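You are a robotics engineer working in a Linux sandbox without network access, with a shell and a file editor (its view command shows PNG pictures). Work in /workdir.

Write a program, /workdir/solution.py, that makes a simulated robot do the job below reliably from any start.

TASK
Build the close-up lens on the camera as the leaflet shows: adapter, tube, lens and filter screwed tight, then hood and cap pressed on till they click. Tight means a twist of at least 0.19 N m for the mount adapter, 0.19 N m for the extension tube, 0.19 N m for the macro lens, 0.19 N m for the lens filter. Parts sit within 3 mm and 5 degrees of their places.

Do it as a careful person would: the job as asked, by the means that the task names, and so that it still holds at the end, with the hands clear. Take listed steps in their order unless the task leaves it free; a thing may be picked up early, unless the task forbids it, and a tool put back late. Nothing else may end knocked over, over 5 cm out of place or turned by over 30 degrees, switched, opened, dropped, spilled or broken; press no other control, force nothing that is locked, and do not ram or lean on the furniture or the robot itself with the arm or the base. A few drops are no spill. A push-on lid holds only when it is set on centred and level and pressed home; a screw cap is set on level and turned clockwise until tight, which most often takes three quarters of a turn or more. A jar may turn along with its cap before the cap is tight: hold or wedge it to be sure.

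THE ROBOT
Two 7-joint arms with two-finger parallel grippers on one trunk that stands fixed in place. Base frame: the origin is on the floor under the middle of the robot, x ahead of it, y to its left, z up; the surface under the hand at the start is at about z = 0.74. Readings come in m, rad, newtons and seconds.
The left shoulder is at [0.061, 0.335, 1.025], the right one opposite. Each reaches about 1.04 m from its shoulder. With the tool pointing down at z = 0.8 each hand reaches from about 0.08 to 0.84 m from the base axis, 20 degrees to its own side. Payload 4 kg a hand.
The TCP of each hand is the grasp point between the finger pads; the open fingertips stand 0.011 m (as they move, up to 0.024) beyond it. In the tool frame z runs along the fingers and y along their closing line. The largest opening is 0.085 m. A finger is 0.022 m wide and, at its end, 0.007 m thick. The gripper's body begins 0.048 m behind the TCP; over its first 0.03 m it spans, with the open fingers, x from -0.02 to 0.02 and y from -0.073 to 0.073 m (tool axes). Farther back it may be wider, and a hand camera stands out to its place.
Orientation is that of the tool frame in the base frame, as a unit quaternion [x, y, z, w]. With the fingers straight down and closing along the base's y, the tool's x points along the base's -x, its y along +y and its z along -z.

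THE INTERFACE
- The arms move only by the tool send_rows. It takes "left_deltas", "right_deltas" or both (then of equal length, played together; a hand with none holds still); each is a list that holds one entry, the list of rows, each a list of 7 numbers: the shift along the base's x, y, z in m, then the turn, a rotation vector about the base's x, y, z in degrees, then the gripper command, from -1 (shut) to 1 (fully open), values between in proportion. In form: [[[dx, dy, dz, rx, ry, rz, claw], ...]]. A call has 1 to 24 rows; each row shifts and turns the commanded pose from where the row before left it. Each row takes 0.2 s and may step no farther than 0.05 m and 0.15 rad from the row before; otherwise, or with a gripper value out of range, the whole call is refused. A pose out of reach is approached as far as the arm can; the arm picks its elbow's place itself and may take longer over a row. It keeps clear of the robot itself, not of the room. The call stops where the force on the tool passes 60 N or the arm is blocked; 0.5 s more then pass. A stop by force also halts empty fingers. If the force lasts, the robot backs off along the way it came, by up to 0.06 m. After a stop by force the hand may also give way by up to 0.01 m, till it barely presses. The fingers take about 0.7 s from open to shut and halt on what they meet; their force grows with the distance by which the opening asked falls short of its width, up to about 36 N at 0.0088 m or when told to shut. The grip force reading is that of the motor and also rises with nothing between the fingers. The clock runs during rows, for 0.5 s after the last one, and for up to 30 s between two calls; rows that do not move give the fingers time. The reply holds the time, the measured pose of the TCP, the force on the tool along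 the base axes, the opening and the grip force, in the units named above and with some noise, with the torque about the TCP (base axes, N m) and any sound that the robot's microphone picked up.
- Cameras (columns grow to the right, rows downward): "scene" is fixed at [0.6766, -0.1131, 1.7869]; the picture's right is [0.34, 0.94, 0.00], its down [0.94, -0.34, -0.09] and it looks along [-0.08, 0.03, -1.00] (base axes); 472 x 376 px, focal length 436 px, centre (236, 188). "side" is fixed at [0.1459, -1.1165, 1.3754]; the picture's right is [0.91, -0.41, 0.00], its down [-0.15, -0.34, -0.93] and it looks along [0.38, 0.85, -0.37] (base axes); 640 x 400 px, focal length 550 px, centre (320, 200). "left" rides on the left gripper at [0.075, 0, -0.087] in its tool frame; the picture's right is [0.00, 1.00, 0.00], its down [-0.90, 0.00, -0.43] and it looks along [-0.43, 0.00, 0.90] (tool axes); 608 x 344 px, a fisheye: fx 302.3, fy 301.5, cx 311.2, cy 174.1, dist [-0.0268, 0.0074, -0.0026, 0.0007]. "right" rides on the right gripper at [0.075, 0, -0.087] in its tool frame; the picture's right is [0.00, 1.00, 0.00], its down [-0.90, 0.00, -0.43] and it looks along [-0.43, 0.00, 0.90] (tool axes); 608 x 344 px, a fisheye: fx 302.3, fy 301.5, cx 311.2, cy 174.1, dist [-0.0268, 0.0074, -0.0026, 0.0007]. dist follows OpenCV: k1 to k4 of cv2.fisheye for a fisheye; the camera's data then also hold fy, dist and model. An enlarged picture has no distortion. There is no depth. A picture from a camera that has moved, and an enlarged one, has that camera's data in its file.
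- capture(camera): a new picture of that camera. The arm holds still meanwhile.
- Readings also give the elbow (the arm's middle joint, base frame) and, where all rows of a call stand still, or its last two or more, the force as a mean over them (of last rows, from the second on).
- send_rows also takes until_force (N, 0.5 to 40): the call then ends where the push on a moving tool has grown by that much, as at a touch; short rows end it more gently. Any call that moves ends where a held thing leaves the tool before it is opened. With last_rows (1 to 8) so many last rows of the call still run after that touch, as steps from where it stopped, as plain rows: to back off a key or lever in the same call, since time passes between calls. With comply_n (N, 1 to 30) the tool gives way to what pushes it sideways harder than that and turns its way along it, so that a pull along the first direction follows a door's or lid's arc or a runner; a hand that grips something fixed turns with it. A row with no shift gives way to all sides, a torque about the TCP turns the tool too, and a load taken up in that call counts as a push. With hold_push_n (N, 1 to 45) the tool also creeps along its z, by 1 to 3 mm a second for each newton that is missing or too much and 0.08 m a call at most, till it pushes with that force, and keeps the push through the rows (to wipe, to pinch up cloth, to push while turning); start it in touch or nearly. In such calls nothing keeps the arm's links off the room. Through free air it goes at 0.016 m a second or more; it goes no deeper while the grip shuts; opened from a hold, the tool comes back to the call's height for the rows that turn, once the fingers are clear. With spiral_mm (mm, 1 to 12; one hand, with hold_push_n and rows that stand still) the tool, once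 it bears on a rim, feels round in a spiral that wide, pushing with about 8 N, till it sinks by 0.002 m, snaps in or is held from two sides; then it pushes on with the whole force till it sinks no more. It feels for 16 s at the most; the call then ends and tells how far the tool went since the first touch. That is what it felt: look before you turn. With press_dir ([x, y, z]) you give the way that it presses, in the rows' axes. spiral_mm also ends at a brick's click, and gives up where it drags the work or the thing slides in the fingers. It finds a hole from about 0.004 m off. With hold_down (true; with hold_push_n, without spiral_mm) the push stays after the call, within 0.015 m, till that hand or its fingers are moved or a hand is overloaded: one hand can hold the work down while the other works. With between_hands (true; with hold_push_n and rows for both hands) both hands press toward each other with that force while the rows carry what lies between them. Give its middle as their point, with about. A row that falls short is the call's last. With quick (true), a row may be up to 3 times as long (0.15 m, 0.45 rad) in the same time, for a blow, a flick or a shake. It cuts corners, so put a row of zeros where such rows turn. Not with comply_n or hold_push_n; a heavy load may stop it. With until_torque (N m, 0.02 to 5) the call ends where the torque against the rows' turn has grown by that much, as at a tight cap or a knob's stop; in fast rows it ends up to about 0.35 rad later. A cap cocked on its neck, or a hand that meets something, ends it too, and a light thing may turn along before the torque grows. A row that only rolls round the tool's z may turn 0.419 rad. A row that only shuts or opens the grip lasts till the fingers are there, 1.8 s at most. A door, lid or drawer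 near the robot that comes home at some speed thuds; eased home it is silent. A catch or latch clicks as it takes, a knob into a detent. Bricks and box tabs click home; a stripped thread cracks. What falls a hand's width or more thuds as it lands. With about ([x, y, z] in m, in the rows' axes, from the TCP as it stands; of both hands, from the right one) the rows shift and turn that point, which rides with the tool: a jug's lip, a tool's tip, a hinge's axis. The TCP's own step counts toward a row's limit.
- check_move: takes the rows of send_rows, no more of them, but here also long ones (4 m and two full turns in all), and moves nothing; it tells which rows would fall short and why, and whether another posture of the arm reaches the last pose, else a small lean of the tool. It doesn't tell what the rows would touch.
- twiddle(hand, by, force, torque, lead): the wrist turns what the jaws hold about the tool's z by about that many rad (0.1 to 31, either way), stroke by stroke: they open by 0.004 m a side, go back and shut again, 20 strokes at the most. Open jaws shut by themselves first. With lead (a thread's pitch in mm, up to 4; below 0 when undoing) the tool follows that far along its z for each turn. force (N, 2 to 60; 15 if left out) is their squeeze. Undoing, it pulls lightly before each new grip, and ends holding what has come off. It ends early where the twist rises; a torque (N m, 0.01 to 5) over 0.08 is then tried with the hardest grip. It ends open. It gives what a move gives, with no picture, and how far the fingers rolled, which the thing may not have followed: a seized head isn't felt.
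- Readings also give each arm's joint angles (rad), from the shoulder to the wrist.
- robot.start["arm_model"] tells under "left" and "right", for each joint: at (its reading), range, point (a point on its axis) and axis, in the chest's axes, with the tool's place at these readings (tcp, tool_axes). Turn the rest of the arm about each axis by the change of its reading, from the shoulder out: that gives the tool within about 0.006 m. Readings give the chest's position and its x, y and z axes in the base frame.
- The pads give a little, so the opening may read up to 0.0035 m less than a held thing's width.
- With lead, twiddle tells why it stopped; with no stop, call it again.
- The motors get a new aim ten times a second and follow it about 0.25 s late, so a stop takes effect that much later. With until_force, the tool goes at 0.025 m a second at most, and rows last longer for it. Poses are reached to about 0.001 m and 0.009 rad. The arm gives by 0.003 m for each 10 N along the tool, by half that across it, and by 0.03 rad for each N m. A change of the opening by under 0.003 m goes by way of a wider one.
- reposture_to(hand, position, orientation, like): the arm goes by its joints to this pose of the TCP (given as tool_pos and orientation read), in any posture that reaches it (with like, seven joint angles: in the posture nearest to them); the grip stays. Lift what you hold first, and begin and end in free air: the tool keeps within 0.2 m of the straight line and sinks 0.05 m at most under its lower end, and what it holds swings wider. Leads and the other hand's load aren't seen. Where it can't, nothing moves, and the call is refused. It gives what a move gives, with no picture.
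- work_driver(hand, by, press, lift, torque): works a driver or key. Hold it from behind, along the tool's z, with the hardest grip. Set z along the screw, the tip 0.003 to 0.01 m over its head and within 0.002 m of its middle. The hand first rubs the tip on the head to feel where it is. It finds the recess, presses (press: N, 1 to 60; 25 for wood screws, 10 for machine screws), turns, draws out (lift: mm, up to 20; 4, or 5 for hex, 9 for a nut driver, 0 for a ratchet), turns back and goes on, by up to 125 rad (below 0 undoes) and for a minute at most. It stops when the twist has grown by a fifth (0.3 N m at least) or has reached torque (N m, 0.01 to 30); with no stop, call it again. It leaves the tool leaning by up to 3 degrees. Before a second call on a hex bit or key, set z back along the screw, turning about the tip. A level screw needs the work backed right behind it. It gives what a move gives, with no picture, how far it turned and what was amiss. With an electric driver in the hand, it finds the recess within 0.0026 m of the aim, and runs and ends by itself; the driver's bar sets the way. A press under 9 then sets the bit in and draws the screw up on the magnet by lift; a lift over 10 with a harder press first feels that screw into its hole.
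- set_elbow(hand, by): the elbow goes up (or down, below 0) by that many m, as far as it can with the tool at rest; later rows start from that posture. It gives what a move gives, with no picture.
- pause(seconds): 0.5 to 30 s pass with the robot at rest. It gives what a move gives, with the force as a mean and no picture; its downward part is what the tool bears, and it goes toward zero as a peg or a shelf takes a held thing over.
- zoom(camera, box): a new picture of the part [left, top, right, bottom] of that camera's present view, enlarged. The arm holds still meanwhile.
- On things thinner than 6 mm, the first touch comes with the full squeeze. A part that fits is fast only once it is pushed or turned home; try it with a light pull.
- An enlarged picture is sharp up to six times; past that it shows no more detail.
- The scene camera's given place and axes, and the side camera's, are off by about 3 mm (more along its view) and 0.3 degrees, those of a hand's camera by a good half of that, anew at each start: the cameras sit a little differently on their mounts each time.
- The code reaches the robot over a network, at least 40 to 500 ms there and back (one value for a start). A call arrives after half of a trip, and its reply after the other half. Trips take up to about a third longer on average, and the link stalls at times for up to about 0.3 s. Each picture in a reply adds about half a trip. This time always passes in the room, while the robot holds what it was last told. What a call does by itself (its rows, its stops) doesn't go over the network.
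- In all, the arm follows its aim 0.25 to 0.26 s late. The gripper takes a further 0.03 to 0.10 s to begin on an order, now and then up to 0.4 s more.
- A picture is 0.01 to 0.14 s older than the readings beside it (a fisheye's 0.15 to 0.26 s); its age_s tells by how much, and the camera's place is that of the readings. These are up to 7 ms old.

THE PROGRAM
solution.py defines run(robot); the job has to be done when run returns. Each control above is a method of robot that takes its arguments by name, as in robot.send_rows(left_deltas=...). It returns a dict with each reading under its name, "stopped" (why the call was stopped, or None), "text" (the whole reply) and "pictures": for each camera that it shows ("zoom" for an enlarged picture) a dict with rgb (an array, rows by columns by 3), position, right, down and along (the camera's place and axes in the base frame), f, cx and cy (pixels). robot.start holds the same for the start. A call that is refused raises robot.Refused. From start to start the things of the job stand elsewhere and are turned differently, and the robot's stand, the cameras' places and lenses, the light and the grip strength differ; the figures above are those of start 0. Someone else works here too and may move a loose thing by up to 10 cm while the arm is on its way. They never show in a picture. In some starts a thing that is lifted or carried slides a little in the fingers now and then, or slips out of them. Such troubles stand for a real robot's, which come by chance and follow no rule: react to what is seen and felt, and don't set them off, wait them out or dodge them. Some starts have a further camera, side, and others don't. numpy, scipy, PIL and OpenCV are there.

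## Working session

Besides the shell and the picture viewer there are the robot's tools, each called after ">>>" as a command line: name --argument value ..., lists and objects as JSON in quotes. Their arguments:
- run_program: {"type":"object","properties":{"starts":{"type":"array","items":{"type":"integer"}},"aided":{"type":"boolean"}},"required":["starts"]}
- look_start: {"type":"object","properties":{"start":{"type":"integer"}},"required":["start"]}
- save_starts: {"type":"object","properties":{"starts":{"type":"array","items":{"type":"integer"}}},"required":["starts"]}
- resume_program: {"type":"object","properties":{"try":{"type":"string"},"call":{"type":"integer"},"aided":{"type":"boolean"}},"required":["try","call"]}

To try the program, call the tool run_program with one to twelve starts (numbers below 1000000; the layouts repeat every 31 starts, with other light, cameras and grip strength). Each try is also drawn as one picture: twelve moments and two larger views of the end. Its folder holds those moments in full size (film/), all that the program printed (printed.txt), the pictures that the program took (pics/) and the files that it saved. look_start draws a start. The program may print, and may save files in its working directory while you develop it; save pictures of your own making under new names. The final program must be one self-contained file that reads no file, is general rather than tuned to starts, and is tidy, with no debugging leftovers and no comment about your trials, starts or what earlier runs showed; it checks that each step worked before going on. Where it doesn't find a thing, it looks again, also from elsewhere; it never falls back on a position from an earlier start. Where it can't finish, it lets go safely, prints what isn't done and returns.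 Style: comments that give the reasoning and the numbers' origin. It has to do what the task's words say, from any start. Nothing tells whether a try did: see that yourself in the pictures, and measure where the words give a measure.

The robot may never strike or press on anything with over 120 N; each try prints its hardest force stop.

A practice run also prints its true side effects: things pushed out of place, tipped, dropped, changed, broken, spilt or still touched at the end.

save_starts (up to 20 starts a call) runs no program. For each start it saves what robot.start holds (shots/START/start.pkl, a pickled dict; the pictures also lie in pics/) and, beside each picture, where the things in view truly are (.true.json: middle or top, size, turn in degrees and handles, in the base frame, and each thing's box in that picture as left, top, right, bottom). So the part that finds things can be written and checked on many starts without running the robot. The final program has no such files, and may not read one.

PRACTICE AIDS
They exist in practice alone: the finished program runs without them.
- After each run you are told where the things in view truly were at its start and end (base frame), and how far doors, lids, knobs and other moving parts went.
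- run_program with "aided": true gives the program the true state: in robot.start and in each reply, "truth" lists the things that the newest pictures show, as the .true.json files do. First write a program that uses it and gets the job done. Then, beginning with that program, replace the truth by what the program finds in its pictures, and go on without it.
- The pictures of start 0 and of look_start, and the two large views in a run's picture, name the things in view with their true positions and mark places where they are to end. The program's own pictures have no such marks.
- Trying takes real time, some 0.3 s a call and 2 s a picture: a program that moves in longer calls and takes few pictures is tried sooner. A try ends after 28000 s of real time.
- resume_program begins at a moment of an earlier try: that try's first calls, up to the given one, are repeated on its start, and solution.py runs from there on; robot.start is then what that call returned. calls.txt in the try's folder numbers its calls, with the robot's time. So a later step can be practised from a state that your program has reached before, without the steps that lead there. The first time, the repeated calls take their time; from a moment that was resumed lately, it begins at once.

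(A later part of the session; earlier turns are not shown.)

```bash
cd /workdir && cat src/00_head.py src/10_parts.py src/20_vision.py
```

```text
"""Build the close-up lens: screw on adapter, tube, lens and filter, then click on hood and cap.

All six parts are bodies of revolution, so one model serves throughout: the circles (rims) that a
part shows as edges in a picture. The hand cameras are first calibrated on the camera's mount. Each
part is then found, gripped, measured in the hand, set into the part below, let go, looked at, and
fastened with an upright grip. Whatever goes wrong on the way raises a Setback, after which the
part is looked for again and the work goes on from where it lies.

Lengths are in metres unless multiplied by MM, angles in degrees unless said otherwise.
"""
import collections
import contextlib
import functools
import itertools

import cv2
import numpy as np
from scipy.spatial.transform import Rotation

MM = 0.001
AHEAD, LEFT, UP = np.eye(3)
RANDOM = np.random.default_rng(0)


class Setback(Exception):
    """A step did not work out; the job can go on after a new look."""


class Bump(Setback):
    """A hand touched something that was not known to be there."""


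class Hopeless(Exception):
    """The job cannot be finished."""


# ------------------------------------------------------------------------------------- geometry

def unit(v):
    return v / np.linalg.norm(v, axis=-1, keepdims=True)


def length(v):
    return np.linalg.norm(v, axis=-1)


def angle(a, b):
    return np.degrees(np.arccos(np.clip((a * b).sum(-1), -1, 1)))


def frame(z, towards=AHEAD):
    """Rows x, y, z of a frame with this z, its x on the side of `towards`."""
    y = unit(np.cross(z, np.add(towards, [3e-7, 2e-7, 1e-7])))
    return np.stack([np.cross(y, z), y, z], -2)


def turn(axis, degrees):
    """Rotation matrices about a unit axis."""
    return Rotation.from_rotvec(np.radians(degrees)[..., None] * np.asarray(axis)).as_matrix()


def swing(a, b):
    """The smallest rotation that takes direction a to direction b."""
    return turn(unit(np.cross(a, b) + [1e-12, 0, 0]), angle(a, b))


def circles(rings, count):
    """Points and tangents on circles about the z axis, each given as (radius, z)."""
    around = (np.arange(count) + 0.5) * 2 * np.pi / count
    cos, sin = np.tile(np.cos(around), len(rings)), np.tile(np.sin(around), len(rings))
    radius, z = np.repeat(rings, count, 0).T
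    return np.c_[radius * cos, radius * sin, z], np.c_[-sin, cos, 0 * cos]


class Pose:
    """Where a part is: its middle, and its axis from spigot to socket."""

    def __init__(self, middle, axis=UP):
        self.middle = np.array(middle, float)
        self.axis = unit(np.array(axis, float))

    @property
    def tilt(self):
        return angle(self.axis, UP)

    def out_of(self, position, rotation):
        """This pose, given in a tool's frame, in the base frame."""
        return Pose(position + rotation @ self.middle, rotation @ self.axis)

    def into(self, position, rotation):
        """This pose, given in the base frame, in a tool's frame."""
        return Pose((self.middle - position) @ rotation, self.axis @ rotation)


# ---------------------------------------------------------------------------------------- parts

SPIGOT = 5 * MM    # the narrower foot of each part, which goes into the part below
PITCH = 1 * MM     # of all the threads; each takes three turns


class Part:
    """A body of revolution. Its section and rims are (radius, height over the foot) in mm."""

    CELL = 0.2 * MM

    def __init__(self, name, colour, screwed, section, rims):
        self.name, self.colour, self.screwed = name, colour, screwed
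        self.proud = 3 * PITCH if screwed else 1.3 * MM    # how much higher it stands till it is fastened
        section = np.array(section, float) * MM
        self.radius, self.height = section.max(0)
        self.rims = np.array(rims, float) * MM - [0, self.height / 2]
        # The section as a bitmap, shrunk by 0.6 mm so that a rim does not hide itself.
        solid = np.zeros((int(self.height / self.CELL) + 4, int(self.radius / self.CELL) + 4), np.uint8)
        cv2.fillPoly(solid, [np.round(section / self.CELL + [0, 1]).astype(np.int32)], 1)
        self.solid = cv2.erode(solid, np.ones((7, 7), np.uint8))

    def skin(self, pose, step=4 * MM):
        """Points on the cylinder that encloses the part."""
        half = self.height / 2
        flank = [(self.radius, z) for z in np.linspace(-half, half, int(self.height / step) + 2)]
        ends = [(r, z) for r in np.arange(0, self.radius, step) for z in (-half, half)]
        points, _ = circles(flank + ends, int(2 * np.pi * self.radius / step))
        return pose.middle + points @ frame(pose.axis)

    def drop(self, axis):
        """How far the lowest point lies under the middle, for any direction of the axis."""
        cos = np.asarray(axis)[..., 2:]
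        return (self.rims[:, 0] * np.sqrt(np.maximum(1 - cos ** 2, 0)) - self.rims[:, 1] * cos).max(-1)

    def edges(self, pose, eye, count=48):
        """Points and tangents of the rims and flanks that show from `eye`."""
        axes = frame(pose.axis, eye - pose.middle)
        eye = axes @ (eye - pose.middle)
        points, tangents = circles(self.rims, count)
        steps = np.arange(1.2 * MM, np.hypot(2 * self.radius, self.height), 1.2 * MM)
        ray = points[:, None] + steps[:, None] * unit(eye - points)[:, None]
        row = np.clip((ray[..., 2] + self.height / 2) / self.CELL + 1.5, 0, self.solid.shape[0] - 1)
        column = np.minimum(length(ray[..., :2]) / self.CELL + 0.5, self.solid.shape[1] - 1)
        free = ~self.solid[row.astype(int), column.astype(int)].any(1)
        points, tangents = points[free], tangents[free]
        if eye[0] > 1.2 * self.radius:
            radius = self.radius + 0.2 * MM    # knurls stand out by this much
            step = 2 * np.pi * radius / count * length(eye) / eye[0]
            x = radius ** 2 / eye[0]
            flanks = [(x, side * np.sqrt(radius ** 2 - x ** 2), z - self.height / 2) for side in (-1, 1)
                      for z in np.arange(SPIGOT + step / 2, self.height - step / 4, step)]
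            points = np.r_[points, np.reshape(flanks, (-1, 3))]
            tangents = np.r_[tangents, np.tile(UP, (len(flanks), 1))]
        return pose.middle + points @ axes, tangents @ axes


def ring_section(bore, spigot, radius, height, socket):
    """Section of a ring with a spigot below and a 6 mm deep socket above."""
    return [(bore, 0), (spigot - 1, 0), (spigot, 1), (spigot, 5), (radius, 5), (radius, height),
            (socket, height), (socket, height - 6), (bore, height - 6)]


# The sizes were measured in close pictures of the parts from several sides, to about 0.1 mm.
ADAPTER = Part("mount adapter", "silver", True, ring_section(20.8, 23.1, 28, 19, 21.6),
               [(21, 0), (23.1, 0.9), (27.9, 5.4), (27.45, 19), (21.9, 19), (20.8, 12.7)])
TUBE = Part("extension tube", "black", True, ring_section(18.8, 21, 25, 33, 21.6),
            [(18.8, 0), (21.1, 0.9), (24.9, 5.4), (24.9, 32.4), (21.6, 32.1), (18.8, 26.8),
             (25.1, 22.9), (25.1, 29.1)])    # the last two bound its blue band
LENS = Part("macro lens", "black", True,
            [(0, 1.5), (18.8, 1.5)] + ring_section(18.8, 21, 27, 63, 23.7) + [(18.8, 55), (0, 55)],
            [(18.8, 0.6), (21.1, 1.5), (26.95, 6.2), (26.9, 62.3), (24, 62.8), (18.7, 56.7),
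             (27.3, 7.8), (27.35, 13.2), (27.2, 55.85), (27.2, 58.5)])    # and its two bright bands
FILTER = Part("lens filter", "gold", True,
              [(0, 2), (20.75, 2)] + ring_section(20.75, 23.1, 26, 13, 23.7) + [(20.75, 5), (0, 5)],
              [(20.7, 0), (23, 1), (25.95, 4.9), (25.45, 13), (24, 12.8), (20.75, 6.7)])
HOOD = Part("lens hood", "black", False, ring_section(20.75, 23.1, 27, 31, 24.5),
            [(20.8, 0.3), (23.1, 1.2), (26.9, 5.8), (26.85, 30.75), (24.55, 30.25), (20.75, 25)])
CAP = Part("hood cap", "red", False,
           [(0, 0), (23, 0), (24.1, 1), (24.1, 5), (28, 5), (28, 13), (26, 14), (0, 14)],
           [(24.05, 0.8), (27.75, 4.8), (27.7, 12.85), (20, 13.7)])
MOUNT = Part("camera's mount", "silver", False, [(23.2, 0), (29, 0), (29, 2), (24, 2), (23.2, 1.2)],
             [(28.95, 2), (24.15, 2)])
PARTS = [ADAPTER, TUBE, LENS, FILTER, HOOD, CAP]    # in the leaflet's order


# -------------------------------------------------------------------------------------- gripper

def fingertip(opening):
    """How far the fingertips stand beyond the TCP: 11 mm when open, 24 mm when shut, and between
    these they swing on links of 57 mm."""
    return np.sqrt((57 * MM) ** 2 - (opening / 2 - 6.2 * MM) ** 2) - 33 * MM


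def gripper_blocks(opening):
    """The gripper as blocks of eight corners in the tool frame, the fingers' blocks first.

    Sizes are from the robot's description and from pictures of one hand taken by the other.
    Each solid is a run of sections (z, x from, x to, y from, y to) in mm."""
    inner, tip = opening / 2 / MM, fingertip(opening) / MM
    finger = np.array([(tip, -11, 11, inner, inner + 7), (tip - 7, -11, 11, inner, inner + 14),
                       (tip - 36, -11, 11, inner, inner + 17), (tip - 46, -17, 17, inner - 8, inner + 34),
                       (-85, -17, 17, 0, 70)])
    solids = [finger, finger * [1, 1, 1, -1, -1],
              [(-48, -20, 20, -40, 40), (-73, -36, 36, -36, 36), (-200, -36, 36, -36, 36),
               (-310, -50, 50, -50, 50)],
              [(-83, -55, -30, -30, 30), (-119, -55, -30, -30, 30)],
              [(-86, 36, 98, -15, 15), (-116, 36, 98, -15, 15), (-142, 36, 79, -52, 52), (-166, 36, 79, -52, 52)]]
    return MM * np.array([[[(x0, y0, z), (x1, y0, z), (x1, y1, z), (x0, y1, z)] for z, x0, x1, y0, y1 in pair]
                          for solid in solids for pair in zip(solid, solid[1:])])


@functools.lru_cache(maxsize=None)
def gripper_skin(opening):
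    """Points on the gripper's sides, 5 mm apart at the pads and wider apart farther back."""
    points = []
    for front, back in gripper_blocks(opening):
        step = 5 * MM + max(-front[0, 2], 0) / 6
        for corners in np.linspace(front, back, int((front[0, 2] - back[0, 2]) / step) + 2):
            for a, b in zip(corners, np.roll(corners, 1, 0)):
                points.extend(np.linspace(a, b, int(length(b - a) / step) + 1, endpoint=False))
    return np.array(points)


# ------------------------------------------------------------------------------------- pictures

FAINT = 0.014    # an edge whose brightness changes by this share per pixel counts half


def outline_weights(points, tangents, eye):
    """Weights (mean 1) under which rims that fall together in a view count once, and all directions
    about alike. Without them any straight edge would pass for a ring seen from its side."""
    rays = unit(points - eye)
    normals = unit(np.cross(rays, tangents))
    distance = length(points - eye).mean()
    parallel = (normals @ normals.T) ** 2
    together = ((np.abs(normals @ rays.T) < 0.8 * MM / distance) & (parallel > 0.8)
                & (rays @ rays.T > np.cos(6 * MM / distance)))
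    weights = 1 / together.sum(1)
    weights /= np.square(np.square(parallel)) @ weights + 0.1 * weights.sum()
    return weights / weights.mean()


class Picture:
    """A picture without distortion, and a mask of the pixels that must not be used."""

    def __init__(self, shot, correction=0.0):
        self.smooth = cv2.GaussianBlur(np.asarray(shot["rgb"], np.float32), (0, 0), 0.9)
        self.eye = np.array(shot["position"], float) + correction
        lens = np.array([[shot["f"], 0, shot["cx"]], [0, shot["f"], shot["cy"]], [0, 0, 1]])
        self.matrix = lens @ np.array([shot["right"], shot["down"], shot["along"]], float)
        self.usable = np.zeros(self.smooth.shape[:2], np.uint8)
        self.usable[3:-3, 3:-3] = 1

    def project(self, points):
        q = (points - self.eye) @ self.matrix.T
        return q[..., :2] / np.maximum(q[..., 2:], 1e-3)

    def shows(self, point):
        pixel = self.project(point)
        return (pixel > 0).all() and (pixel < self.usable.shape[::-1]).all()

    def on_level(self, pixels, z):
        """The points at height z that show at these pixels."""
        rays = np.c_[pixels, np.ones(len(pixels))] @ np.linalg.inv(self.matrix).T
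        return self.eye + rays * (z - self.eye[2]) / np.minimum(rays[:, 2:], -0.01)

    def hide(self, points):
        """Mask what a convex thing with these points covers."""
        hull = cv2.convexHull(self.project(points).astype(np.int32))
        cv2.fillConvexPoly(self.usable, hull, 0)
        cv2.polylines(self.usable, [hull], True, 0, 7)

    @staticmethod
    def sample(image, pixels):
        values = cv2.remap(image, pixels.reshape(len(pixels), -1, 2).astype(np.float32), None, cv2.INTER_LINEAR)
        return values.reshape(pixels.shape[:-1] + image.shape[2:])

    def crossings(self, points, tangents, reach):
        """Look for edges on a line across each usable point of a model's outline.

        Returns the points, the directions in space in which a shift shows, and for the eight best
        edges on each line the shift (m) that would bring the point there and a strength (0 to 1)."""
        pixels = self.project(points)
        keep = self.sample(self.usable, pixels[:, None])[:, 0] > 0
        keep &= np.abs((unit(points - self.eye) * tangents).sum(1)) < 0.95
        if keep.sum() < 8:
            return None
        weights = outline_weights(points, tangents, self.eye)[keep]
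        points, tangents, pixels = points[keep], tangents[keep], pixels[keep]
        normals = unit(np.cross(points - self.eye, tangents))
        along = unit(self.project(points + 0.1 * MM * tangents) - pixels)
        across = np.c_[-along[:, 1], along[:, 0]]
        scale = ((self.project(points + 0.1 * MM * normals) - pixels) * across).sum(1) / (0.1 * MM)
        typical = np.median(np.abs(scale))
        steps = np.arange(-int(reach * typical) - 6, int(reach * typical) + 7)
        width = max(1.0, 0.35 * MM * typical)
        strip = self.sample(self.smooth, pixels[:, None, None] + steps[:, None, None] * across[:, None, None]
                            + width * np.arange(-2, 3)[:, None] * along[:, None, None])
        line = strip.mean(2)
        change = length(line[:, 2:] - line[:, :-2]) / 2
        # An edge that runs askew also changes along the outline; that share does not count.
        askew = length(strip[:, 1:-1, 3:].mean(2) - strip[:, 1:-1, :2].mean(2)) / (3 * width)
        contrast = (np.maximum(change - askew, 0) / np.sqrt(3) / (line[:, 1:-1].mean(2) + 40))[:, 1:-1]
        before, here, after = change[:, :-2], change[:, 1:-1], change[:, 2:]
        strength = ((here > before) & (here >= after)) * contrast ** 2 / (contrast ** 2 + FAINT ** 2)
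        peak = steps[2:-2] + 0.5 * (before - after) / np.minimum(before - 2 * here + after, -1e-6)
        best = np.argsort(-strength, 1)[:, :8]
        return (points, normals, weights, np.take_along_axis(peak, best, 1) / scale[:, None],
                np.take_along_axis(strength, best, 1) * weights[:, None])


def fit(part, guess, pictures, shift=3 * MM, tilt=6.0, blur=0.3 * MM, count=48):
    """Fit a part's rims to the pictures' edges, near a guess that is good to about shift and tilt.

    Returns the pose and its quality: the share of the outline that lies within blur of an edge."""
    spread = np.r_[np.broadcast_to(shift, 3), np.radians([tilt, tilt])]
    sides = frame(guess.axis)[:2]
    state, pose, quality = np.zeros(5), guess, 0.0
    pictures = [picture for picture in pictures if picture.shows(guess.middle)]
    for wide in (1.0, 0.35):
        reach = wide * (2 * spread[:3].max() + spread[3] * part.radius) + 3 * blur
        found = [picture.crossings(*part.edges(pose, picture.eye, count), reach) for picture in pictures]
        if not any(found):
            return guess, 0.0
        points, normals, weights, shifts, strengths = map(np.concatenate, zip(*filter(None, found)))
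        lever = np.c_[normals, np.cross(points - pose.middle, normals) @ sides.T]
        rows = np.arange(len(points))

        # Rims lie close together, so plain descent can lock on the wrong one. A population of
        # poses is narrowed down first, on ever sharper tables of the edges along each line.
        best, scatter = np.zeros((1, 5)), np.diag((wide * spread) ** 2)
        for soft in np.geomspace(max(reach / 8, blur), max(reach / 24, blur), 3):
            grid = np.arange(-reach, reach, soft / 2)
            table = (strengths[:, None] * np.exp(-0.5 * ((grid[:, None] - shifts[:, None]) / soft) ** 2)).max(2)
            table -= 0.5 * table.mean(1, keepdims=True)
            table[:, [0, -1]] = 0
            for _ in range(3):
                noise = RANDOM.standard_normal((300, 5)) @ np.linalg.cholesky(scatter).T
                tried = np.r_[best, best[RANDOM.integers(len(best), size=300)] + noise]
                at = np.clip((tried @ lever.T + reach) / (soft / 2) + 0.5, 0, len(grid) - 1).astype(int)
                score = table[rows, at].mean(1) - 0.01 * (((state + tried) / spread) ** 2).sum(1)
                best = tried[np.argsort(-score)[:20]]
                scatter = 0.6 * np.cov(best.T) + np.diag((0.04 * wide * spread) ** 2)

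        # Least squares on the nearest edges then gives the last tenths of a millimetre.
        step = best[0]
        for _ in range(6):
            errors = shifts - (lever @ step)[:, None]
            match = strengths * np.exp(-0.5 * (errors / blur) ** 2)
            weight = match.max(1) / blur ** 2 / len(points)
            pull = lever.T @ (weight * errors[rows, match.argmax(1)]) - 0.002 * (state + step) / spread ** 2
            step = step + np.linalg.solve((lever.T * weight) @ lever + np.diag(0.002 / spread ** 2), pull)
        state = state + step
        pose = Pose(guess.middle + state[:3], Rotation.from_rotvec(state[3:] @ sides).apply(guess.axis))
        quality = match.max(1).sum() / max(weights.sum(), 2.5 * count)
    return pose, quality


def best_fit(part, guesses, *arguments, **options):
    """The best (pose, quality) that `fit` reaches from any of several guesses."""
    return max((fit(part, guess, *arguments, **options) for guess in guesses), key=lambda result: result[1])
```

```bash
cd /workdir && cat src/30_site.py src/40_search.py
```

```text
# ------------------------------------------------------------------------------------ workplace

TABLE = 0.74                  # from the task
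BOARD = TABLE + 11 * MM       # this and the sizes below were measured in pictures from two sides
STACK_TOPS = dict(zip([MOUNT] + PARTS, BOARD + MM * np.array([45, 59.2, 87.2, 145.6, 154.5, 180.3, 189.3])))
MOUNT_ON_BOARD = np.array([-4 * MM, 0.0])
OVER_LOOSE_PARTS = BOARD + 75 * MM    # clears a standing lens, wherever someone may have put it

# What stands fast on the board, in mm from its middle: x from, x to, y from, y to, height over the table.
BOARD_BLOCKS = [(-120, 120, -300, 300, 11),    # the board
                (-54, 54, -62, 86, 22),        # the camera's cradle
                (-35, 41, -50, 75, 51),        # its body
                (41, 55, -38, 68, 47),         # its prism and dials
                (-35, 28, 55, 75, 60)]         # its grip
HANDLES = [(-45, 45, -291.5, -284.5, 42), (-45, 45, 284.5, 291.5, 42)]
RESTING_LEVELS = TABLE + MM * np.array([0, 11, 51])    # table, board, camera
LEAFLET_FOOT, LEAFLET_SLOPE = 180 * MM, 1.4    # it leans back from behind the board
SIDE_CLUTTER, CLUTTER_HEIGHT = 430 * MM, 120 * MM    # other things lie beyond the board's ends


class HeightMap:
    """The height of whatever stands on the table, on a grid of 1 mm."""

    CORNER, SHAPE = np.array([0.15, -0.8]), (950, 1600)
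    MARGINS = np.array([1, 2.5, 5, 10]) * MM

    def __init__(self, heights):
        self.heights, self.widened = heights, {}

    @classmethod
    def cells(cls, points):
        return tuple(np.clip((points[..., i] - cls.CORNER[i]) / MM + 0.5, 0, cls.SHAPE[i] - 1).astype(int)
                     for i in (0, 1))

    def gaps(self, points, margins):
        """For each margin, the least height of the points (last axis but one) over all that is within it."""
        index = np.ravel_multi_index(self.cells(points), self.SHAPE)
        for margin in set(margins) - set(self.widened):
            disc = cv2.getStructuringElement(cv2.MORPH_ELLIPSE, (2 * int(margin / MM + 0.5) + 1,) * 2)
            self.widened[margin] = cv2.dilate(self.heights, disc)
        return [(points[..., 2] - self.widened[margin].take(index)).min(-1) for margin in margins]

    def gap(self, points, margin):
        return self.gaps(points, [margin])[0]

    def room(self, points):
        """The widest margin that the points keep; downward, 1 mm and a third of it will do."""
        return np.max([margin * (gap > MM + margin / 3)
                       for margin, gap in zip(self.MARGINS, self.gaps(points, self.MARGINS))], 0)


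class Site:
    """What is known of the workplace: the board, the parts fastened so far and the loose ones."""

    def __init__(self, middle, heading):
        self.place_board(middle, heading)
        self.built = []
        self.loose = {}
        self.due = None    # the part that is to go on the stack next

    def place_board(self, middle, heading):
        self.axes = turn(UP, heading)[:2, :2]
        self.centre = middle + self.axes @ MOUNT_ON_BOARD    # the axis of the mount and of the stack

    def on_board(self, xy):
        return (xy - self.centre) @ self.axes + MOUNT_ON_BOARD

    def from_board(self, xy):
        return (np.asarray(xy) - MOUNT_ON_BOARD) @ self.axes.T + self.centre

    def home(self, part, raised=0.0):
        """The pose of the mount, or of a part once it is fastened."""
        return Pose([*self.centre, STACK_TOPS[part] - part.height / 2 + raised])

    @property
    def top_part(self):
        return self.built[-1] if self.built else MOUNT

    def handle_rods(self):
        """The corners of the bar and the two posts of each handle."""
        for x0, x1, y0, y1, top in HANDLES:
            for xs, zs in (((x0, x1), (top - 7, top)), ((x0, x0 + 7), (11, top)), ((x1 - 7, x1), (11, top))):
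                corners = MM * np.array(list(itertools.product(xs, (y0, y1), zs)))
                yield np.c_[self.from_board(corners[:, :2]), TABLE + corners[:, 2]]

    def way_out(self, part, pose):
        """The level shift that takes a part out from under a handle, or None if it can be lifted."""
        x, y = self.on_board(part.skin(pose)[:, :2]).T / MM
        for x0, x1, y0, y1, top in HANDLES:
            if pose.middle[2] < TABLE + (top - 7) * MM and ((x > x0) & (x < x1) & (y > y0 - 2) & (y < y1 + 2)).any():
                shift = min(y1 + 8 - y.min(), y0 - 8 - y.max(), key=abs)
                return np.r_[self.axes @ [0, shift * MM], 0]
        return None

    def threaded_on_handle(self, pose):
        """Whether a ring that lies like this has one of the handles' posts through its bore."""
        return any(length(rod.mean(0) - pose.middle) < 17 * MM for rod in self.handle_rods() if rod[:, 2].min() < BOARD + MM)

    def in_the_way(self):
        """The loose parts that lie where the fingers need room to work on the stack."""
        skins = {part: part.skin(pose) for part, pose in self.loose.items() if part is not self.due}
        return [part for part, skin in skins.items() if (
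            (length(skin[:, :2] - self.centre) < 50 * MM) & (skin[:, 2] > STACK_TOPS[self.top_part])).any()]

    def height_map(self, without=(), certain=False):
        """The heights of everything but the parts in `without`.

        With `certain`, only what no part can be inside of: no handles, no guesses about the surroundings."""
        x = HeightMap.CORNER[0] + MM * np.arange(HeightMap.SHAPE[0])[:, None]
        y = HeightMap.CORNER[1] + MM * np.arange(HeightMap.SHAPE[1])
        middle = self.from_board([0, 0])
        surroundings = np.maximum(np.clip((x - middle[0] - LEAFLET_FOOT) * LEAFLET_SLOPE, 0, 0.27),
                                  (np.abs(y - middle[1]) > SIDE_CLUTTER) * CLUTTER_HEIGHT)
        heights = (TABLE + surroundings * (not certain)).astype(np.float32)
        for x0, x1, y0, y1, height in BOARD_BLOCKS + ([] if certain else HANDLES):
            corners = self.from_board(MM * np.array([(x0, y0), (x1, y0), (x1, y1), (x0, y1)]))
            cv2.fillConvexPoly(heights, np.column_stack(HeightMap.cells(corners)[::-1]).astype(np.int32),
                               TABLE + height * MM)
        things = [(part, self.home(part)) for part in [MOUNT] + self.built]
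        for part, pose in things + [item for item in self.loose.items() if item[0] not in without]:
            skin = part.skin(pose, 0.7 * MM)
            np.maximum.at(heights, HeightMap.cells(skin), skin[:, 2])
        return HeightMap(heights)


def find_board(picture):
    """The middle and heading of the board, the one big green thing, or None."""
    white = np.percentile(picture.smooth.reshape(-1, 3), 85, axis=0)
    colour = picture.smooth / white + 0.03
    green = (colour[..., 1] > 1.08 * colour[..., 0]) & (colour[..., 1] > 0.98 * colour[..., 2])
    green = cv2.morphologyEx(green.astype(np.uint8), cv2.MORPH_OPEN, np.ones((5, 5), np.uint8))
    outlines, _ = cv2.findContours(green, cv2.RETR_EXTERNAL, cv2.CHAIN_APPROX_NONE)
    for outline in outlines:
        points = picture.on_level(outline[:, 0], BOARD)[:, :2]
        middle, sides, heading = cv2.minAreaRect(points.astype(np.float32))
        if np.abs(np.sort(sides) - [0.24, 0.6]).max() < 0.03:
            return np.array(middle), (heading + 90 * (sides[0] > sides[1]) + 90) % 180 - 90
    return None


# --------------------------------------------------------------------------------------- search

def search_axes():
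    """Directions for a part's axis, about 12 degrees apart, with upright and lying among them."""
    axes = []
    for tilt in np.radians(np.linspace(0, 180, 15)):
        around = np.linspace(0, 2 * np.pi, max(1, 4 * round(8 * np.sin(tilt))), endpoint=False)
        axes += [(np.sin(tilt) * np.cos(a), np.sin(tilt) * np.sin(a), np.cos(tilt)) for a in around]
    return np.array(axes)


class PlanView:
    """A picture's edges, seen from straight above on a grid of 2 mm and sorted by direction."""

    LEVEL, STEP, TILE = BOARD + 15 * MM, 2 * MM, 24

    def __init__(self, picture, low, high):
        """The grid covers what the picture shows of the area from low to high and its surroundings."""
        self.eye = picture.eye
        corners = np.array([(0, 0), (0, 1), (1, 0), (1, 1)]) * picture.usable.shape[::-1]
        shown, blank = picture.on_level(corners, self.LEVEL)[:, :2], (self.TILE + 2) * self.STEP
        self.corner = np.clip(shown.min(0), low - 0.1, high) - blank
        shape = (np.clip(shown.max(0), low, high + 0.1) + blank - self.corner) / self.STEP
        size = tuple(2 * int(n) for n in shape[::-1])
        warp = picture.matrix @ np.c_[[0, MM, 0], [MM, 0, 0], [*self.corner, self.LEVEL] - self.eye]
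        rgb, usable = (cv2.warpPerspective(image, warp, size, flags=cv2.INTER_LINEAR | cv2.WARP_INVERSE_MAP)
                       for image in (picture.smooth, picture.usable))
        usable = cv2.erode(usable, np.ones((5, 5), np.uint8))
        self.usable = cv2.blur(usable[::2, ::2].astype(np.float32), (39, 39))

        dx, dy = (cv2.Sobel(rgb, cv2.CV_32F, *order, scale=1 / 8) for order in ((0, 1), (1, 0)))
        xx, yy, xy = (cv2.transform(a * b, np.ones((1, 3)) / 3) for a, b in ((dx, dx), (dy, dy), (dx, dy)))
        change, normal = np.sqrt(xx + yy), 0.5 * np.arctan2(2 * xy, xx - yy)
        row, column = np.indices(change.shape, np.float32)
        crest = usable > 0
        for side in (-1, 1):
            crest &= change >= cv2.remap(change, column + side * np.sin(normal), row + side * np.cos(normal),
                                         cv2.INTER_LINEAR)
        contrast = change / (cv2.transform(rgb, np.ones((1, 3)) / 3) + 40)
        strength = crest * contrast ** 2 / (contrast ** 2 + FAINT ** 2)
        edges = []
        for direction in np.arange(8, dtype=np.float32) * np.pi / 8:
            near = cv2.dilate(strength * np.maximum(np.cos(2 * (normal - direction)), 0) ** 2, np.ones((3, 3)))
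            edges.append(cv2.GaussianBlur(near, (0, 0), 0.8)[::2, ::2])
        edges = np.array(edges)
        clutter = np.array([cv2.blur(e, (7, 7)) for e in edges])

        # Colours are judged against the white table. The board has red/green = 0.86 and
        # green/blue = 1.04; the cap reaches red/green = 2.4 and the filter green/blue = 1.7.
        white = np.percentile(picture.smooth[picture.usable > 0][::7], 85, axis=0)
        r, g, b = np.moveaxis(rgb[::2, ::2] / white + 0.03, 2, 0)
        red, gold = (r > 1.45 * g) & (g < 1.3 * b), (g > 1.25 * b) & (r > 1.3 * b)
        masks = {"red": red, "gold": gold, "black": (r + g + b < 1.3) & ~red & ~gold,
                 "silver": (r + g + b > 0.9) & (edges.max(0) > 0.25) & ~red & ~gold}
        self.windows, self.coloured = {}, {}
        for colour, mask in masks.items():
            mask = mask.astype(np.float32) * usable[::2, ::2]
            self.coloured[colour] = cv2.blur(mask, (31, 31))
            weighted = edges * (0.4 + 0.6 * cv2.dilate(mask, np.ones((3, 3)))) - 0.5 * clutter
            self.windows[colour] = np.lib.stride_tricks.sliding_window_view(
                (100 * weighted).astype(np.int8), (self.TILE, self.TILE), (1, 2))

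    def flatten(self, points):
        """Where on the grid these points show."""
        along = (self.LEVEL - self.eye[2]) / (points[..., 2:] - self.eye[2])
        return (self.eye[:2] + (points[..., :2] - self.eye[:2]) * along - self.corner) / self.STEP

    def tile(self, layer, middle):
        """The piece of a layer that lies behind the tile around this point."""
        row, column = np.clip(np.round(self.flatten(middle)).astype(int) - self.TILE // 2,
                              0, np.subtract(layer.shape, self.TILE))
        return layer[row:row + self.TILE, column:column + self.TILE]

    def match(self, colour, outlines, middles, axes):
        """How well each axis (first index) fits the edges at each place of the tile around middles."""
        towards = unit(self.eye - middles)
        strokes = outlines[np.round(angle(axes, towards) / 5).astype(int)].reshape(len(axes), -1, 3)
        ends = self.flatten(middles[:, None] + strokes @ frame(axes, towards))
        at, run = ends[:, 0::2], ends[:, 1::2] - ends[:, 0::2]
        direction = np.round(np.arctan2(run[..., 0], -run[..., 1]) * 8 / np.pi).astype(int) % 8
        windows = self.windows[colour]
        at = np.clip(np.round(at).astype(int) - self.TILE // 2, 0, np.subtract(windows.shape[1:3], 1))
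        return windows[direction, at[..., 0], at[..., 1]].sum(1, dtype=np.int16) / np.float32(100 * at.shape[1])


def search_outlines(part, count=56):
    """For every 5 degrees between axis and line of sight: short strokes along what shows of a part."""
    outlines = []
    for view in np.radians(np.arange(0, 181, 5)):
        sight = np.array([np.sin(view), 0, np.cos(view)])
        points, tangents = part.edges(Pose([0, 0, 0]), 0.45 * sight)
        share = np.cumsum(outline_weights(points, tangents, 0.45 * sight))
        chosen = np.searchsorted(share, (np.arange(count) + 0.5) / count * share[-1])
        outlines.append(np.stack([points[chosen], points[chosen] + MM * tangents[chosen]], 1))
    return np.array(outlines)


def guesses(ground, part, views, low, tiles, levels):
    """Rough poses of a part, the best first.

    Its outline, in every attitude and resting on each level that is near, is slid over all views
    at once. A flat picture of a part, as on the leaflet, cannot fit more than one of them."""
    axes, outlines = search_axes(), search_outlines(part)
    drops, found = part.drop(axes), []
    for tile in itertools.product(*map(range, tiles)):
        xy = low + (np.array(tile) + 0.5) * PlanView.TILE * PlanView.STEP
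        row, column = HeightMap.cells(xy)
        near = ground.heights[max(row - 50, 0):row + 50, max(column - 50, 0):column + 50]
        for level in [*levels, *(z for z in RESTING_LEVELS if (np.abs(near - z) < 0.1 * MM).sum() > 200)]:
            typical = np.array([*xy, level + 20 * MM])
            seeing = [view for view in views if view.tile(view.usable, typical).max() > 0.5]
            if not any(view.tile(view.coloured[part.colour], typical).max() > 0.07 for view in seeing):
                continue
            weight = 0.4 + sum(view.tile(view.usable, typical) for view in seeing)
            middles = np.c_[np.tile(xy, (len(axes), 1)), level + drops]
            # A quarter of the outline is enough to sort out most attitudes.
            rough = sum(view.match(part.colour, outlines[:, ::4], middles, axes) for view in seeing) / weight
            order = np.argsort(-rough.max((1, 2)))
            for sense in (1, -1):    # a ring looks much the same either way up, so both are kept
                few = order[sense * axes[order, 2] > -0.01][:16]
                score = sum(view.match(part.colour, outlines, middles[few], axes[few]) for view in seeing) / weight
                k, *at = np.unravel_index(score.argmax(), score.shape)
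                shift = (np.array(at) - PlanView.TILE // 2) * PlanView.STEP
                pose = Pose(middles[few[k]] + [*shift, 0], axes[few[k]])
                if ground.gap(part.skin(pose), 0) > -12 * MM:
                    found.append((score.max(), pose))
    found.sort(key=lambda guess: -guess[0])
    return [pose for score, pose in found if score > 0.35 * found[0][0]]


def overlap(part, pose, other, other_pose):
    """Whether two parts would reach more than 5 mm into each other."""
    points = part.skin(pose) - other_pose.middle
    along = points @ other_pose.axis
    inside = np.minimum(other.radius - np.sqrt(np.maximum(length(points) ** 2 - along ** 2, 0)),
                        other.height / 2 - np.abs(along))
    return inside.max() > 5 * MM or length(pose.middle - other_pose.middle) < 12 * MM


def settle(part, starts, pictures, blur):
    """The best (pose, quality) from some starts at one place, and from the poses that look like it."""
    def best_from(poses):
        return best_fit(part, poses, pictures, 4 * MM, 9.0, blur, count=32)

    pose, quality = best_from(starts)
    if quality < 0.25:
        return pose, quality
    likes = [pose, Pose(pose.middle + SPIGOT * pose.axis, -pose.axis)]
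    if abs(pose.axis[2]) > 0.8:
        level = RESTING_LEVELS[np.abs(RESTING_LEVELS + part.height / 2 - pose.middle[2]).argmin()]
        likes += [Pose([*pose.middle[:2], level + part.height / 2], sense * UP) for sense in (1, -1)]
    return max((pose, quality), best_from(likes), key=lambda r: r[1])


def search(site, parts, pictures, low, high, blur, levels=(), ruled_out=()):
    """Find parts between the corners low and high. Returns {part: (pose, quality)} of those found."""
    for picture in pictures:
        for rod in site.handle_rods():
            picture.hide(rod)
    tiles = np.ceil((high - low) / (PlanView.TILE * PlanView.STEP)).astype(int)
    views = [PlanView(picture, low, high) for picture in pictures]
    fixed = site.height_map(without=PARTS, certain=True)
    found = {}
    # The easy colours go first, and what they take is not offered to the others again.
    for colour in ("red", "gold", "black", "silver"):
        choices = []
        for part in (part for part in parts if part.colour == colour):
            places = []
            for guess in guesses(fixed, part, views, low, tiles, levels):
                if (any(overlap(part, guess, other, pose) for other, (pose, _) in found.items())
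                        or any(other is part and length(guess.middle - at) < 15 * MM for other, at in ruled_out)):
                    continue
                same = [place for place in places if length(guess.middle - place[0].middle) < 20 * MM]
                if same:
                    same[0].append(guess)
                elif len(places) < 4:
                    places.append([guess])
            results = [settle(part, place[:4], pictures, blur) for place in places]
            choices.append([(part, None, 0.0)] + [(part, pose, quality) for pose, quality in results
                                                  if quality > 0.3 and fixed.gap(part.skin(pose), 0) > -8 * MM])
        for choice in sorted(itertools.product(*choices), key=lambda choice: -sum(c[2] for c in choice)):
            placed = [(part, pose) for part, pose, _ in choice if pose]
            if not any(overlap(*a, *b) for a, b in itertools.combinations(placed, 2)):
                found.update((part, (pose, quality)) for part, pose, quality in choice if pose)
                break
    return found
```

```bash
cd /workdir && cat src/50_hand.py src/60_plan.py
```

```text
# ---------------------------------------------------------------------------------------- hands

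FULLY_OPEN = 85 * MM
WRIST, UPPER_ARM, FOREARM = 0.3095, 0.42, 0.314    # from the arm's model; WRIST lies behind the TCP
CAMERA = np.array([0.075, 0, -0.087])              # the hand camera's place and axes in the tool frame
CAMERA_AXES = np.array([[0, 1, 0], [-0.9, 0, -0.43], [-0.43, 0, 0.9]])
HEADROOM = 15 * MM    # kept over everything on the way, since the arm cuts corners


class Link:
    """The robot with its newest readings."""

    def __init__(self, robot):
        self.robot, self.readings = robot, dict(robot.start)
        self.latched = 0    # hood and cap each snap as they take, and pop as they let go

    def call(self, control, **arguments):
        try:
            reply = getattr(self.robot, control)(**arguments)
        except self.robot.Refused as refusal:
            raise Setback(f"{control} was refused: {refusal}") from None
        self.readings.update(reply)
        heard = str(reply.get("heard"))
        self.latched += heard.count("snap") - heard.count("pop")
        return reply


def leg(start, end, long_way):
    """Positions and rotations, half a row apart, between two tool poses. The tool's z tips straight
    over, while the hand rolls about it the short or the long way round."""
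    tip = Rotation.from_matrix(swing(start[1][:, 2], end[1][:, 2]))
    roll = Rotation.from_matrix((tip.as_matrix() @ start[1]).T @ end[1]).as_rotvec()[2]
    roll -= long_way * np.copysign(2 * np.pi, roll)
    rows = int(max(length(end[0] - start[0]) / 0.04, np.hypot(tip.magnitude(), roll) / 0.135)) + 1
    share = np.linspace(0, 1, 2 * rows + 1)[:, None]
    return (start[0] + share * (end[0] - start[0]),
            Rotation.from_rotvec(share * tip.as_rotvec()).as_matrix() @ start[1]
            @ Rotation.from_rotvec(share * roll * UP).as_matrix())


def placed(points, positions, rotations):
    """Points of the tool frame in the base frame, for each of several tool poses."""
    return positions[..., None, :] + points @ np.swapaxes(rotations, -1, -2)


class Hand:
    """One arm with its gripper and camera. A tool pose is a pair (position, rotation matrix)."""

    def __init__(self, link, name):
        self.link, self.name = link, name
        self.side = 1 if name == "left" else -1
        start = link.robot.start
        joints = start["arm_model"][name]["point"]
        self.shoulder = np.add(start["chest position"], [*joints[0][:2], joints[1][2]])
        self.lens = start["pictures"][name]
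        self.easy_posture = list(start[name + "_joint angles"])
        self.parking = np.array([0.35, 0.45 * self.side, 1.08]), frame(-UP, -self.side * LEFT).T
        self.camera_error = np.zeros(3)
        self.aim, self.opening = self.position, FULLY_OPEN    # what arm and fingers were last told
        self.part = self.grip = None    # the part in the hand, and its pose in the tool frame

    def reading(self, name):
        return np.array(self.link.readings[f"{self.name}_{name}"], float)

    @property
    def position(self):
        return self.reading("tool_pos")

    @property
    def rotation(self):
        return Rotation.from_quat(self.reading("orientation")).as_matrix()

    @property
    def pose(self):
        return self.position, self.rotation

    @property
    def parked(self):
        return length(self.position - self.parking[0]) < 0.03

    def spans(self, part):
        """Whether the fingers stand as wide as this part; the pads give by up to 3.5 mm."""
        return -4 * MM < self.reading("grip_width") - 2 * part.radius < 2.5 * MM

    # Reach

    def posture(self, positions, rotations):
        """With the elbow straight up: the distance from shoulder to wrist, the wrist's bend, and the
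        hand's roll away from the last joint's limit, where the camera points back along the forearm."""
        line = positions - WRIST * rotations[..., 2] - self.shoulder
        along, reach = unit(line), np.clip(length(line), 0.2, 0.733)[..., None]
        to_elbow = (UPPER_ARM ** 2 - FOREARM ** 2 + reach ** 2) / (2 * reach)
        rise = np.sqrt(UPPER_ARM ** 2 - to_elbow ** 2)
        back = unit((to_elbow - reach) * along + rise * unit(UP - along * along[..., 2:]))
        roll = np.arctan2((back * rotations[..., 1]).sum(-1), (back * rotations[..., 0]).sum(-1))
        return length(line), angle(-back, rotations[..., 2]), self.side * np.degrees(roll) % 360

    def strain(self, positions, rotations):
        """A cost for each tool pose: 0 where it is easy, infinite where it is out of reach.

        The arm is straight at 0.734 m and the wrist bends by 117 degrees at most. The elbow really
        stands up to 45 degrees outward, which widens the band of rolls that cannot be reached."""
        reach, bend, roll = self.posture(positions, rotations)
        cost = (np.maximum(np.abs(reach - 0.52) - 0.17, 0) / 0.025 + np.maximum(np.abs(bend - 60) - 35, 0) / 12
                + np.maximum(np.abs(roll - 150) - 100, 0) / 50)
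        able = (reach > 0.3) & (reach < 0.722) & (bend > 12) & (bend < 110) & (roll > 10) & (roll < 305)
        return np.where(able, cost, np.inf)

    # Moving

    def row(self, shift=(0, 0, 0), twist=(0, 0, 0)):
        return [*map(float, shift), *map(float, twist), float(2 * self.opening / FULLY_OPEN - 1)]

    def rows(self, poses, step, sweep=0.14):
        """Rows through these tool poses, each at most `step` m and `sweep` rad."""
        rows = []
        for (p0, r0), (p1, r1) in zip([(self.aim, self.rotation)] + poses, poses):
            twist = Rotation.from_matrix(r1 @ r0.T).as_rotvec()
            count = int(np.ceil(max(length(p1 - p0) / step, length(twist) / sweep) - 1e-6))
            rows += [self.row((p1 - p0) / count, np.degrees(twist) / count) for _ in range(count)]
        return rows

    def send(self, rows, **options):
        """Play rows. Returns whether they ended at a touch that `until_force` asked for."""
        for first in range(0, len(rows), 24):
            part = rows[first:first + 24]
            stopped = self.link.call("send_rows", **{self.name + "_deltas": [part]}, **options)["stopped"]
            # Rows add up from the commanded pose, which each move misses anew by about 0.4 mm.
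            # So the reading only corrects the sum gently, unless the robot has changed the aim itself.
            self.aim = self.aim + np.sum(part, 0)[:3]
            astray = stopped or length(self.position - self.aim) > 3 * MM
            self.aim = self.aim + (1 if astray else 0.25) * (self.position - self.aim)
            self.check_load()
            if stopped and "as much as was asked" not in stopped:
                raise Setback(stopped)
            if stopped:
                return True
        return False

    def act(self, control, **arguments):
        """Use a control that moves the arm by itself."""
        reply = self.link.call(control, hand=self.name, **arguments)
        self.aim = self.position
        return reply

    def check_load(self):
        if self.part and self.reading("grip_width") < 2 * self.part.radius - 8 * MM:
            part, self.part = self.part, None
            raise Setback(f"the {part.name} slipped out of the {self.name} hand")

    def follow(self, poses, step=0.045, **options):
        """Move through tool poses, then rest for two rows, as long as a picture may lag."""
        return self.send(self.rows(poses, step) + [self.row()] * 2, **options)

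    def creep(self, position, rotation=None):
        """Move straight to a tool pose among things, giving up at a touch."""
        rotation = self.rotation if rotation is None else rotation
        if self.follow([(position, rotation)], 10 * MM, until_force=5):
            raise Bump(f"the {self.name} hand met something")

    def feel(self, position, rotation, force):
        """Move slowly till the push has grown by `force`, and tell whether it did. The stop comes 0.25 s
        late; at 1 mm a row that adds up to 4 N."""
        return self.follow([(position, rotation)], MM, until_force=force)

    def set_opening(self, opening):
        self.opening = min(opening, FULLY_OPEN)
        self.send([self.row()])

    def let_go(self, opening):
        self.part = None
        self.set_opening(opening)

    # Finding a way

    def skin(self):
        if self.part:
            return np.r_[gripper_skin(2 * self.part.radius), self.part.skin(self.grip, 8 * MM)]
        return np.r_[gripper_skin(FULLY_OPEN), gripper_skin(0)]

    def lifted(self, positions, rotations, heights):
        """The tool poses of a leg that is raised over all in its way, with an upright rise and descent."""
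        points = placed(self.skin(), positions, rotations)
        lift = np.maximum(HEADROOM - heights.gap(points, 10 * MM), OVER_LOOSE_PARTS - points[..., 2].min(-1))
        lift = np.lib.stride_tricks.sliding_window_view(np.pad(np.maximum(lift, 0), 1), 3).max(1)
        z = positions[:, 2] + lift
        z = np.minimum(np.maximum.accumulate(z), np.maximum.accumulate(z[::-1])[::-1])
        return [*zip(np.c_[positions[:, :2], z][::2], rotations[::2]), (positions[-1], rotations[-1])]

    def can_follow(self, poses):
        """Ask the robot; it takes 24 long rows, so the middle of a long way is thinned out."""
        if len(poses) > 24:
            poses = [poses[i] for i in np.linspace(0, len(poses) - 5, 20).astype(int)] + poses[-4:]
        rows = self.rows(poses, 1.0, np.pi) or [self.row()]
        return "fall short" not in self.link.call("check_move", **{self.name + "_deltas": [rows]})["text"]

    def way_to(self, goal, heights, onward=()):
        """Tool poses that lead to a goal from where the hand can go `onward`, or None."""
        def legs(start, end):
            return sorted((leg(start, end, long_way) for long_way in (False, True)),
                          key=lambda poses: np.isinf(self.strain(*poses)).sum() + 0.02 * len(poses[0]))

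        midway = np.array([0.45, 0.2 * self.side, 1.0]), self.parking[1]
        direct = [[one] for one in legs(self.pose, goal)]
        for choice in direct + [[first, legs(midway, goal)[0]] for first in legs(self.pose, midway)]:
            way = [pose for one in choice for pose in self.lifted(*one, heights)]
            if self.can_follow(way + list(onward)):
                return way
        return None

    def park(self, heights):
        if self.parked:
            return
        way = self.way_to(self.parking, heights)
        if way:
            self.follow(way)
            return
        # The arm has got into an awkward posture. Its joints can undo that, high over the table.
        self.follow([(np.array([*self.position[:2] - [0.05, 0], 1.05]), self.rotation)])
        self.act("reposture_to", position=self.parking[0].tolist(), like=self.easy_posture,
                 orientation=Rotation.from_matrix(self.parking[1]).as_quat().tolist())

    # Seeing

    def zoom(self, box):
        """An enlarged picture, corrected for the camera's error and with the fingers masked."""
        shot = self.link.call("zoom", camera=self.name, box=[int(edge) for edge in box])["pictures"]["zoom"]
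        picture = Picture(shot, self.rotation @ self.camera_error)
        for block in gripper_blocks(self.reading("grip_width"))[:9]:
            picture.hide(placed(block.reshape(-1, 3), *self.pose))
        return picture

    def look(self, target, radius):
        """A picture of a ball around the target. In a fisheye, pixels go with the angle off the axis."""
        sight = CAMERA_AXES @ ((target - self.position) @ self.rotation - CAMERA)
        focal, size = self.lens["f"], np.array(self.lens["rgb"].shape[1::-1])
        pixel = [self.lens["cx"], self.lens["cy"]] + focal * np.radians(angle(unit(sight), UP)) * unit(sight[:2])
        half = int(np.clip(focal * np.arctan(radius / length(sight)), size[0] / 12, size[1] / 2))
        pixel = np.clip(np.round(pixel), half, size - half)
        return self.zoom([*pixel - half, *pixel + half])


# ------------------------------------------------------------------------------------- planning

HOVER = 65 * MM    # the hand stops this far from a grip, to look and then to creep in
AROUND = turn(UP, np.arange(0, 360, 10))
STEEPEST = 75      # with the tool tilted further, the elbow would come near the table

# A way for a hand to stand at a part: its tool pose, the fingers' opening and the direction out of there.
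Stance = collections.namedtuple("Stance", "cost hand position rotation opening exit")


def cheapest_first(stances):
    return sorted(stances, key=lambda stance: stance.cost)


@functools.lru_cache(maxsize=None)
def grips(part):
    """The ways to hold a part by its flank, as (cost, pose in the tool frame), the firmest first."""
    tip, found = fingertip(2 * part.radius), []
    flank = np.arange(SPIGOT, part.height, 0.5 * MM) - part.height / 2
    leans = np.array([0, 7, 14, 22, 30, 40, 50, 60, 70, 80])
    for lean in np.radians(np.unique(np.r_[leans, 90, 180 - leans, 180 + leans, 270, 360 - leans] % 360)):
        axis = np.array([np.sin(lean), 0, -np.cos(lean)])
        # Some point of the axis lies on the fingertips' edge or, for a grip from the side, behind it.
        spots = [(x, 0) for x in (0, -4, 4, -8, 8)] if abs(axis[2]) > 0.55 else [(0, 0), (0, 7), (0, 14)]
        for (x, depth), along in itertools.product(spots, np.arange(3 * MM, part.height, max(2 * MM, part.height / 9))):
            grip = Pose(np.array([x * MM, 0, tip - depth * MM]) + (part.height / 2 - along) * axis, axis)
            line = grip.middle + flank[:, None] * axis
            touching = line[(np.abs(line[:, 0]) < 10.5 * MM) & (line[:, 2] < tip)]
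            # 42 mm behind the tips the fingers' links stand inward, and the palm is 48 mm behind the TCP.
            if len(touching) >= 8 and line[:, 2].min() > tip - 40 * MM and grip.middle[2] - part.drop(axis) > -44 * MM:
                middle = touching.mean(0)
                found.append((20 / len(touching) + (middle[0] / (7 * MM)) ** 2 + 2 * MM / (tip - touching[:, 2].min())
                              + length(middle - grip.middle) / (40 * MM), grip))
    return sorted(found, key=lambda item: item[0])


def tool_poses(grip, pose):
    """The tool poses, all round the part's axis, that have a part held as `grip` at `pose`."""
    rotations = frame(pose.axis, AHEAD if abs(pose.axis[2]) > 0.99 else UP).T @ AROUND @ frame(grip.axis)
    return pose.middle - rotations @ grip.middle, rotations


def stances(hand, part, grip, pose, heights, limit=np.inf, slide=None):
    """The stances under a cost limit in which a hand can take or leave a part, the cheapest first.
    With `slide`, the hand must also be free to shift the part that way."""
    positions, rotations = tool_poses(grip, pose)
    tilts = angle(rotations[..., 2], -UP)
    if tilts.min() > min(STEEPEST, 20 * limit):
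        return []
    # The way out is as nearly upward as the part between the fingers allows.
    exits = unit(UP - 0.999 * rotations[..., 1] * rotations[..., 2:, 1])
    cost = np.where(tilts < STEEPEST, tilts / 20 + 4 * (1 - exits[:, 2]), np.inf) + np.maximum(
        hand.strain(positions, rotations), hand.strain(positions + HOVER * exits, rotations))

    def price(room):
        return cost + 5 * MM / np.maximum(room, 1e-9) - 0.5

    def narrowed(room, opening, shifts, asked=True):
        room, left = room.copy(), (price(room) < min(limit, 100)) & asked
        if left.any():
            points = placed(gripper_skin(opening), (positions + shifts)[left], rotations[left])
            room[left] = np.minimum(room[left], heights.room(points))
        return room

    shut = narrowed(np.full(len(cost), HeightMap.MARGINS[-1]), 2 * part.radius, 0)
    for share in np.linspace(0, 1, 9)[1:] if slide is not None else []:
        shut = narrowed(shut, 2 * part.radius, share * slide)
    found = []
    for opening, penalty in ((2 * part.radius + 18 * MM, 0.0), (2 * part.radius + 8 * MM, 1.2)):
        room = narrowed(shut, opening, 0)
        for out in (HOVER / 3, HOVER):
            room = narrowed(room, opening, out * exits, exits[:, 2] < 0.999)
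        found += [Stance(total, hand, positions[i], rotations[i], opening, exits[i])
                  for i, total in enumerate(price(room) + penalty) if total < min(limit, 100)]
        shut = shut * (room < shut)    # a narrow opening is only of use where the wide one was hemmed in
    return cheapest_first(found)


def viewpoints(hand, target, seen_at, camera_side, heights):
    """Stances that have the target at `seen_at` in the tool frame and the camera about on the given
    side of the hand. The tool leans outward where it could not reach otherwise."""
    leans = np.repeat(np.arange(0, 50, 7), len(AROUND))
    outward = unit((target - hand.shoulder) * [1, 1, 0])
    rotations = turn(np.cross(outward, UP), leans) @ frame(-UP, camera_side).T @ np.tile(AROUND, (8, 1, 1))
    positions = target - rotations @ seen_at
    points = placed(gripper_skin(FULLY_OPEN), positions, rotations)
    free = (heights.gap(points, 10 * MM) > HEADROOM) & (points[..., 2].min(-1) > OVER_LOOSE_PARTS)
    sight = target + np.linspace(0.3, 1, 20)[:, None] * (positions + rotations @ CAMERA - target)[:, None]
    cost = (hand.strain(positions, rotations) + leans / 14 + angle(rotations[..., 0], unit(camera_side)) / 20
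            + 3 * (heights.gap(sight, 10 * MM) < 0))
    return cheapest_first(Stance(cost[i], hand, positions[i], rotations[i], FULLY_OPEN, 0 * UP)
                          for i in np.flatnonzero(free & np.isfinite(cost)))


def free_spot(site, avoid=()):
    """A place on the table before the board, in easy reach of both hands and away from other parts."""
    front = site.from_board([-0.12, 0])[0]
    spots = np.array([(front - back, y) for back in (0.075, 0.12) for y in np.arange(-0.24, 0.25, 0.04)])
    taken = np.array([(9.0, 9.0), *avoid, *(pose.middle[:2] for pose in site.loose.values())])
    space = np.minimum(length(spots[:, None] - taken).min(1), 0.14)
    return spots[np.argmax(space - 0.1 * np.abs(spots[:, 1]) + 0.1 * spots[:, 0])]


def destinations(site, hand, part, spot):
    """Where a hand may take a part, as (name, pose, cost of the handling that is still to come)."""
    standing = [*spot, TABLE + part.height / 2]
    due = [("stack", site.home(part, part.proud), 0)] if part is site.due else []
    # A part that is longer than its radius lies still on its side; a flat ring would fall over.
    table = [(Pose(standing), 5), (Pose(standing, -UP), 13),
             (Pose([*spot, TABLE + part.radius], hand.side * LEFT), 9 + 8 * (part.height < part.radius))]
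    # Where the fingertips stand out beyond the part, they come down first and it has a few mm to fall.
    table += [(Pose(pose.middle + 6 * MM * UP, pose.axis), cost + 12) for pose, cost in table]
    return due + [("other hand", None, 7)] + [("table", pose, cost) for pose, cost in table]


def deliveries(site, hand, part, grip, spot, heights, limit=np.inf):
    """The cheapest thing to do with a part held as `grip`: (cost, name, pose, stances), or None."""
    best = None
    for name, pose, later in destinations(site, hand, part, spot):
        if later >= limit:
            continue
        if pose:
            ways = stances(hand, part, grip, pose, heights, limit - later)
            cost = later + ways[0].cost if ways else np.inf
        else:    # the other hand takes it by the socket, which must point away from this one
            ways, askew = [], angle(grip.axis, UP)
            cost = later + askew / 10 if askew < 25 else np.inf
        if cost < limit:
            best, limit = (cost, name, pose, ways), cost
    return best


def pickups(site, hands, part, pose, heights, spot, failed):
    """Stances to pick a part up, priced with all that has to follow, the cheapest first.
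    Those that are like a stance in which it has `failed` cost more."""
    def doubt(way):
        return 3 * sum(length(way.position - bad.position) < 20 * MM
                       and abs(way.rotation[:, 1] @ bad.rotation[:, 1]) > 0.9 for bad in failed)

    found, limit, slide = [], 40.0, site.way_out(part, pose)
    for (firmness, grip), hand in itertools.product(grips(part), hands):
        ways = cheapest_first(way._replace(cost=firmness + way.cost + doubt(way))
                              for way in stances(hand, part, grip, pose, heights, limit - firmness, slide))
        then = ways and deliveries(site, hand, part, grip, spot, heights, limit - ways[0].cost)
        if then:
            found += [way._replace(cost=way.cost + then[0]) for way in ways[:8]]
            limit = min(limit, ways[0].cost + then[0] + 0.2)
    return cheapest_first(found)
```

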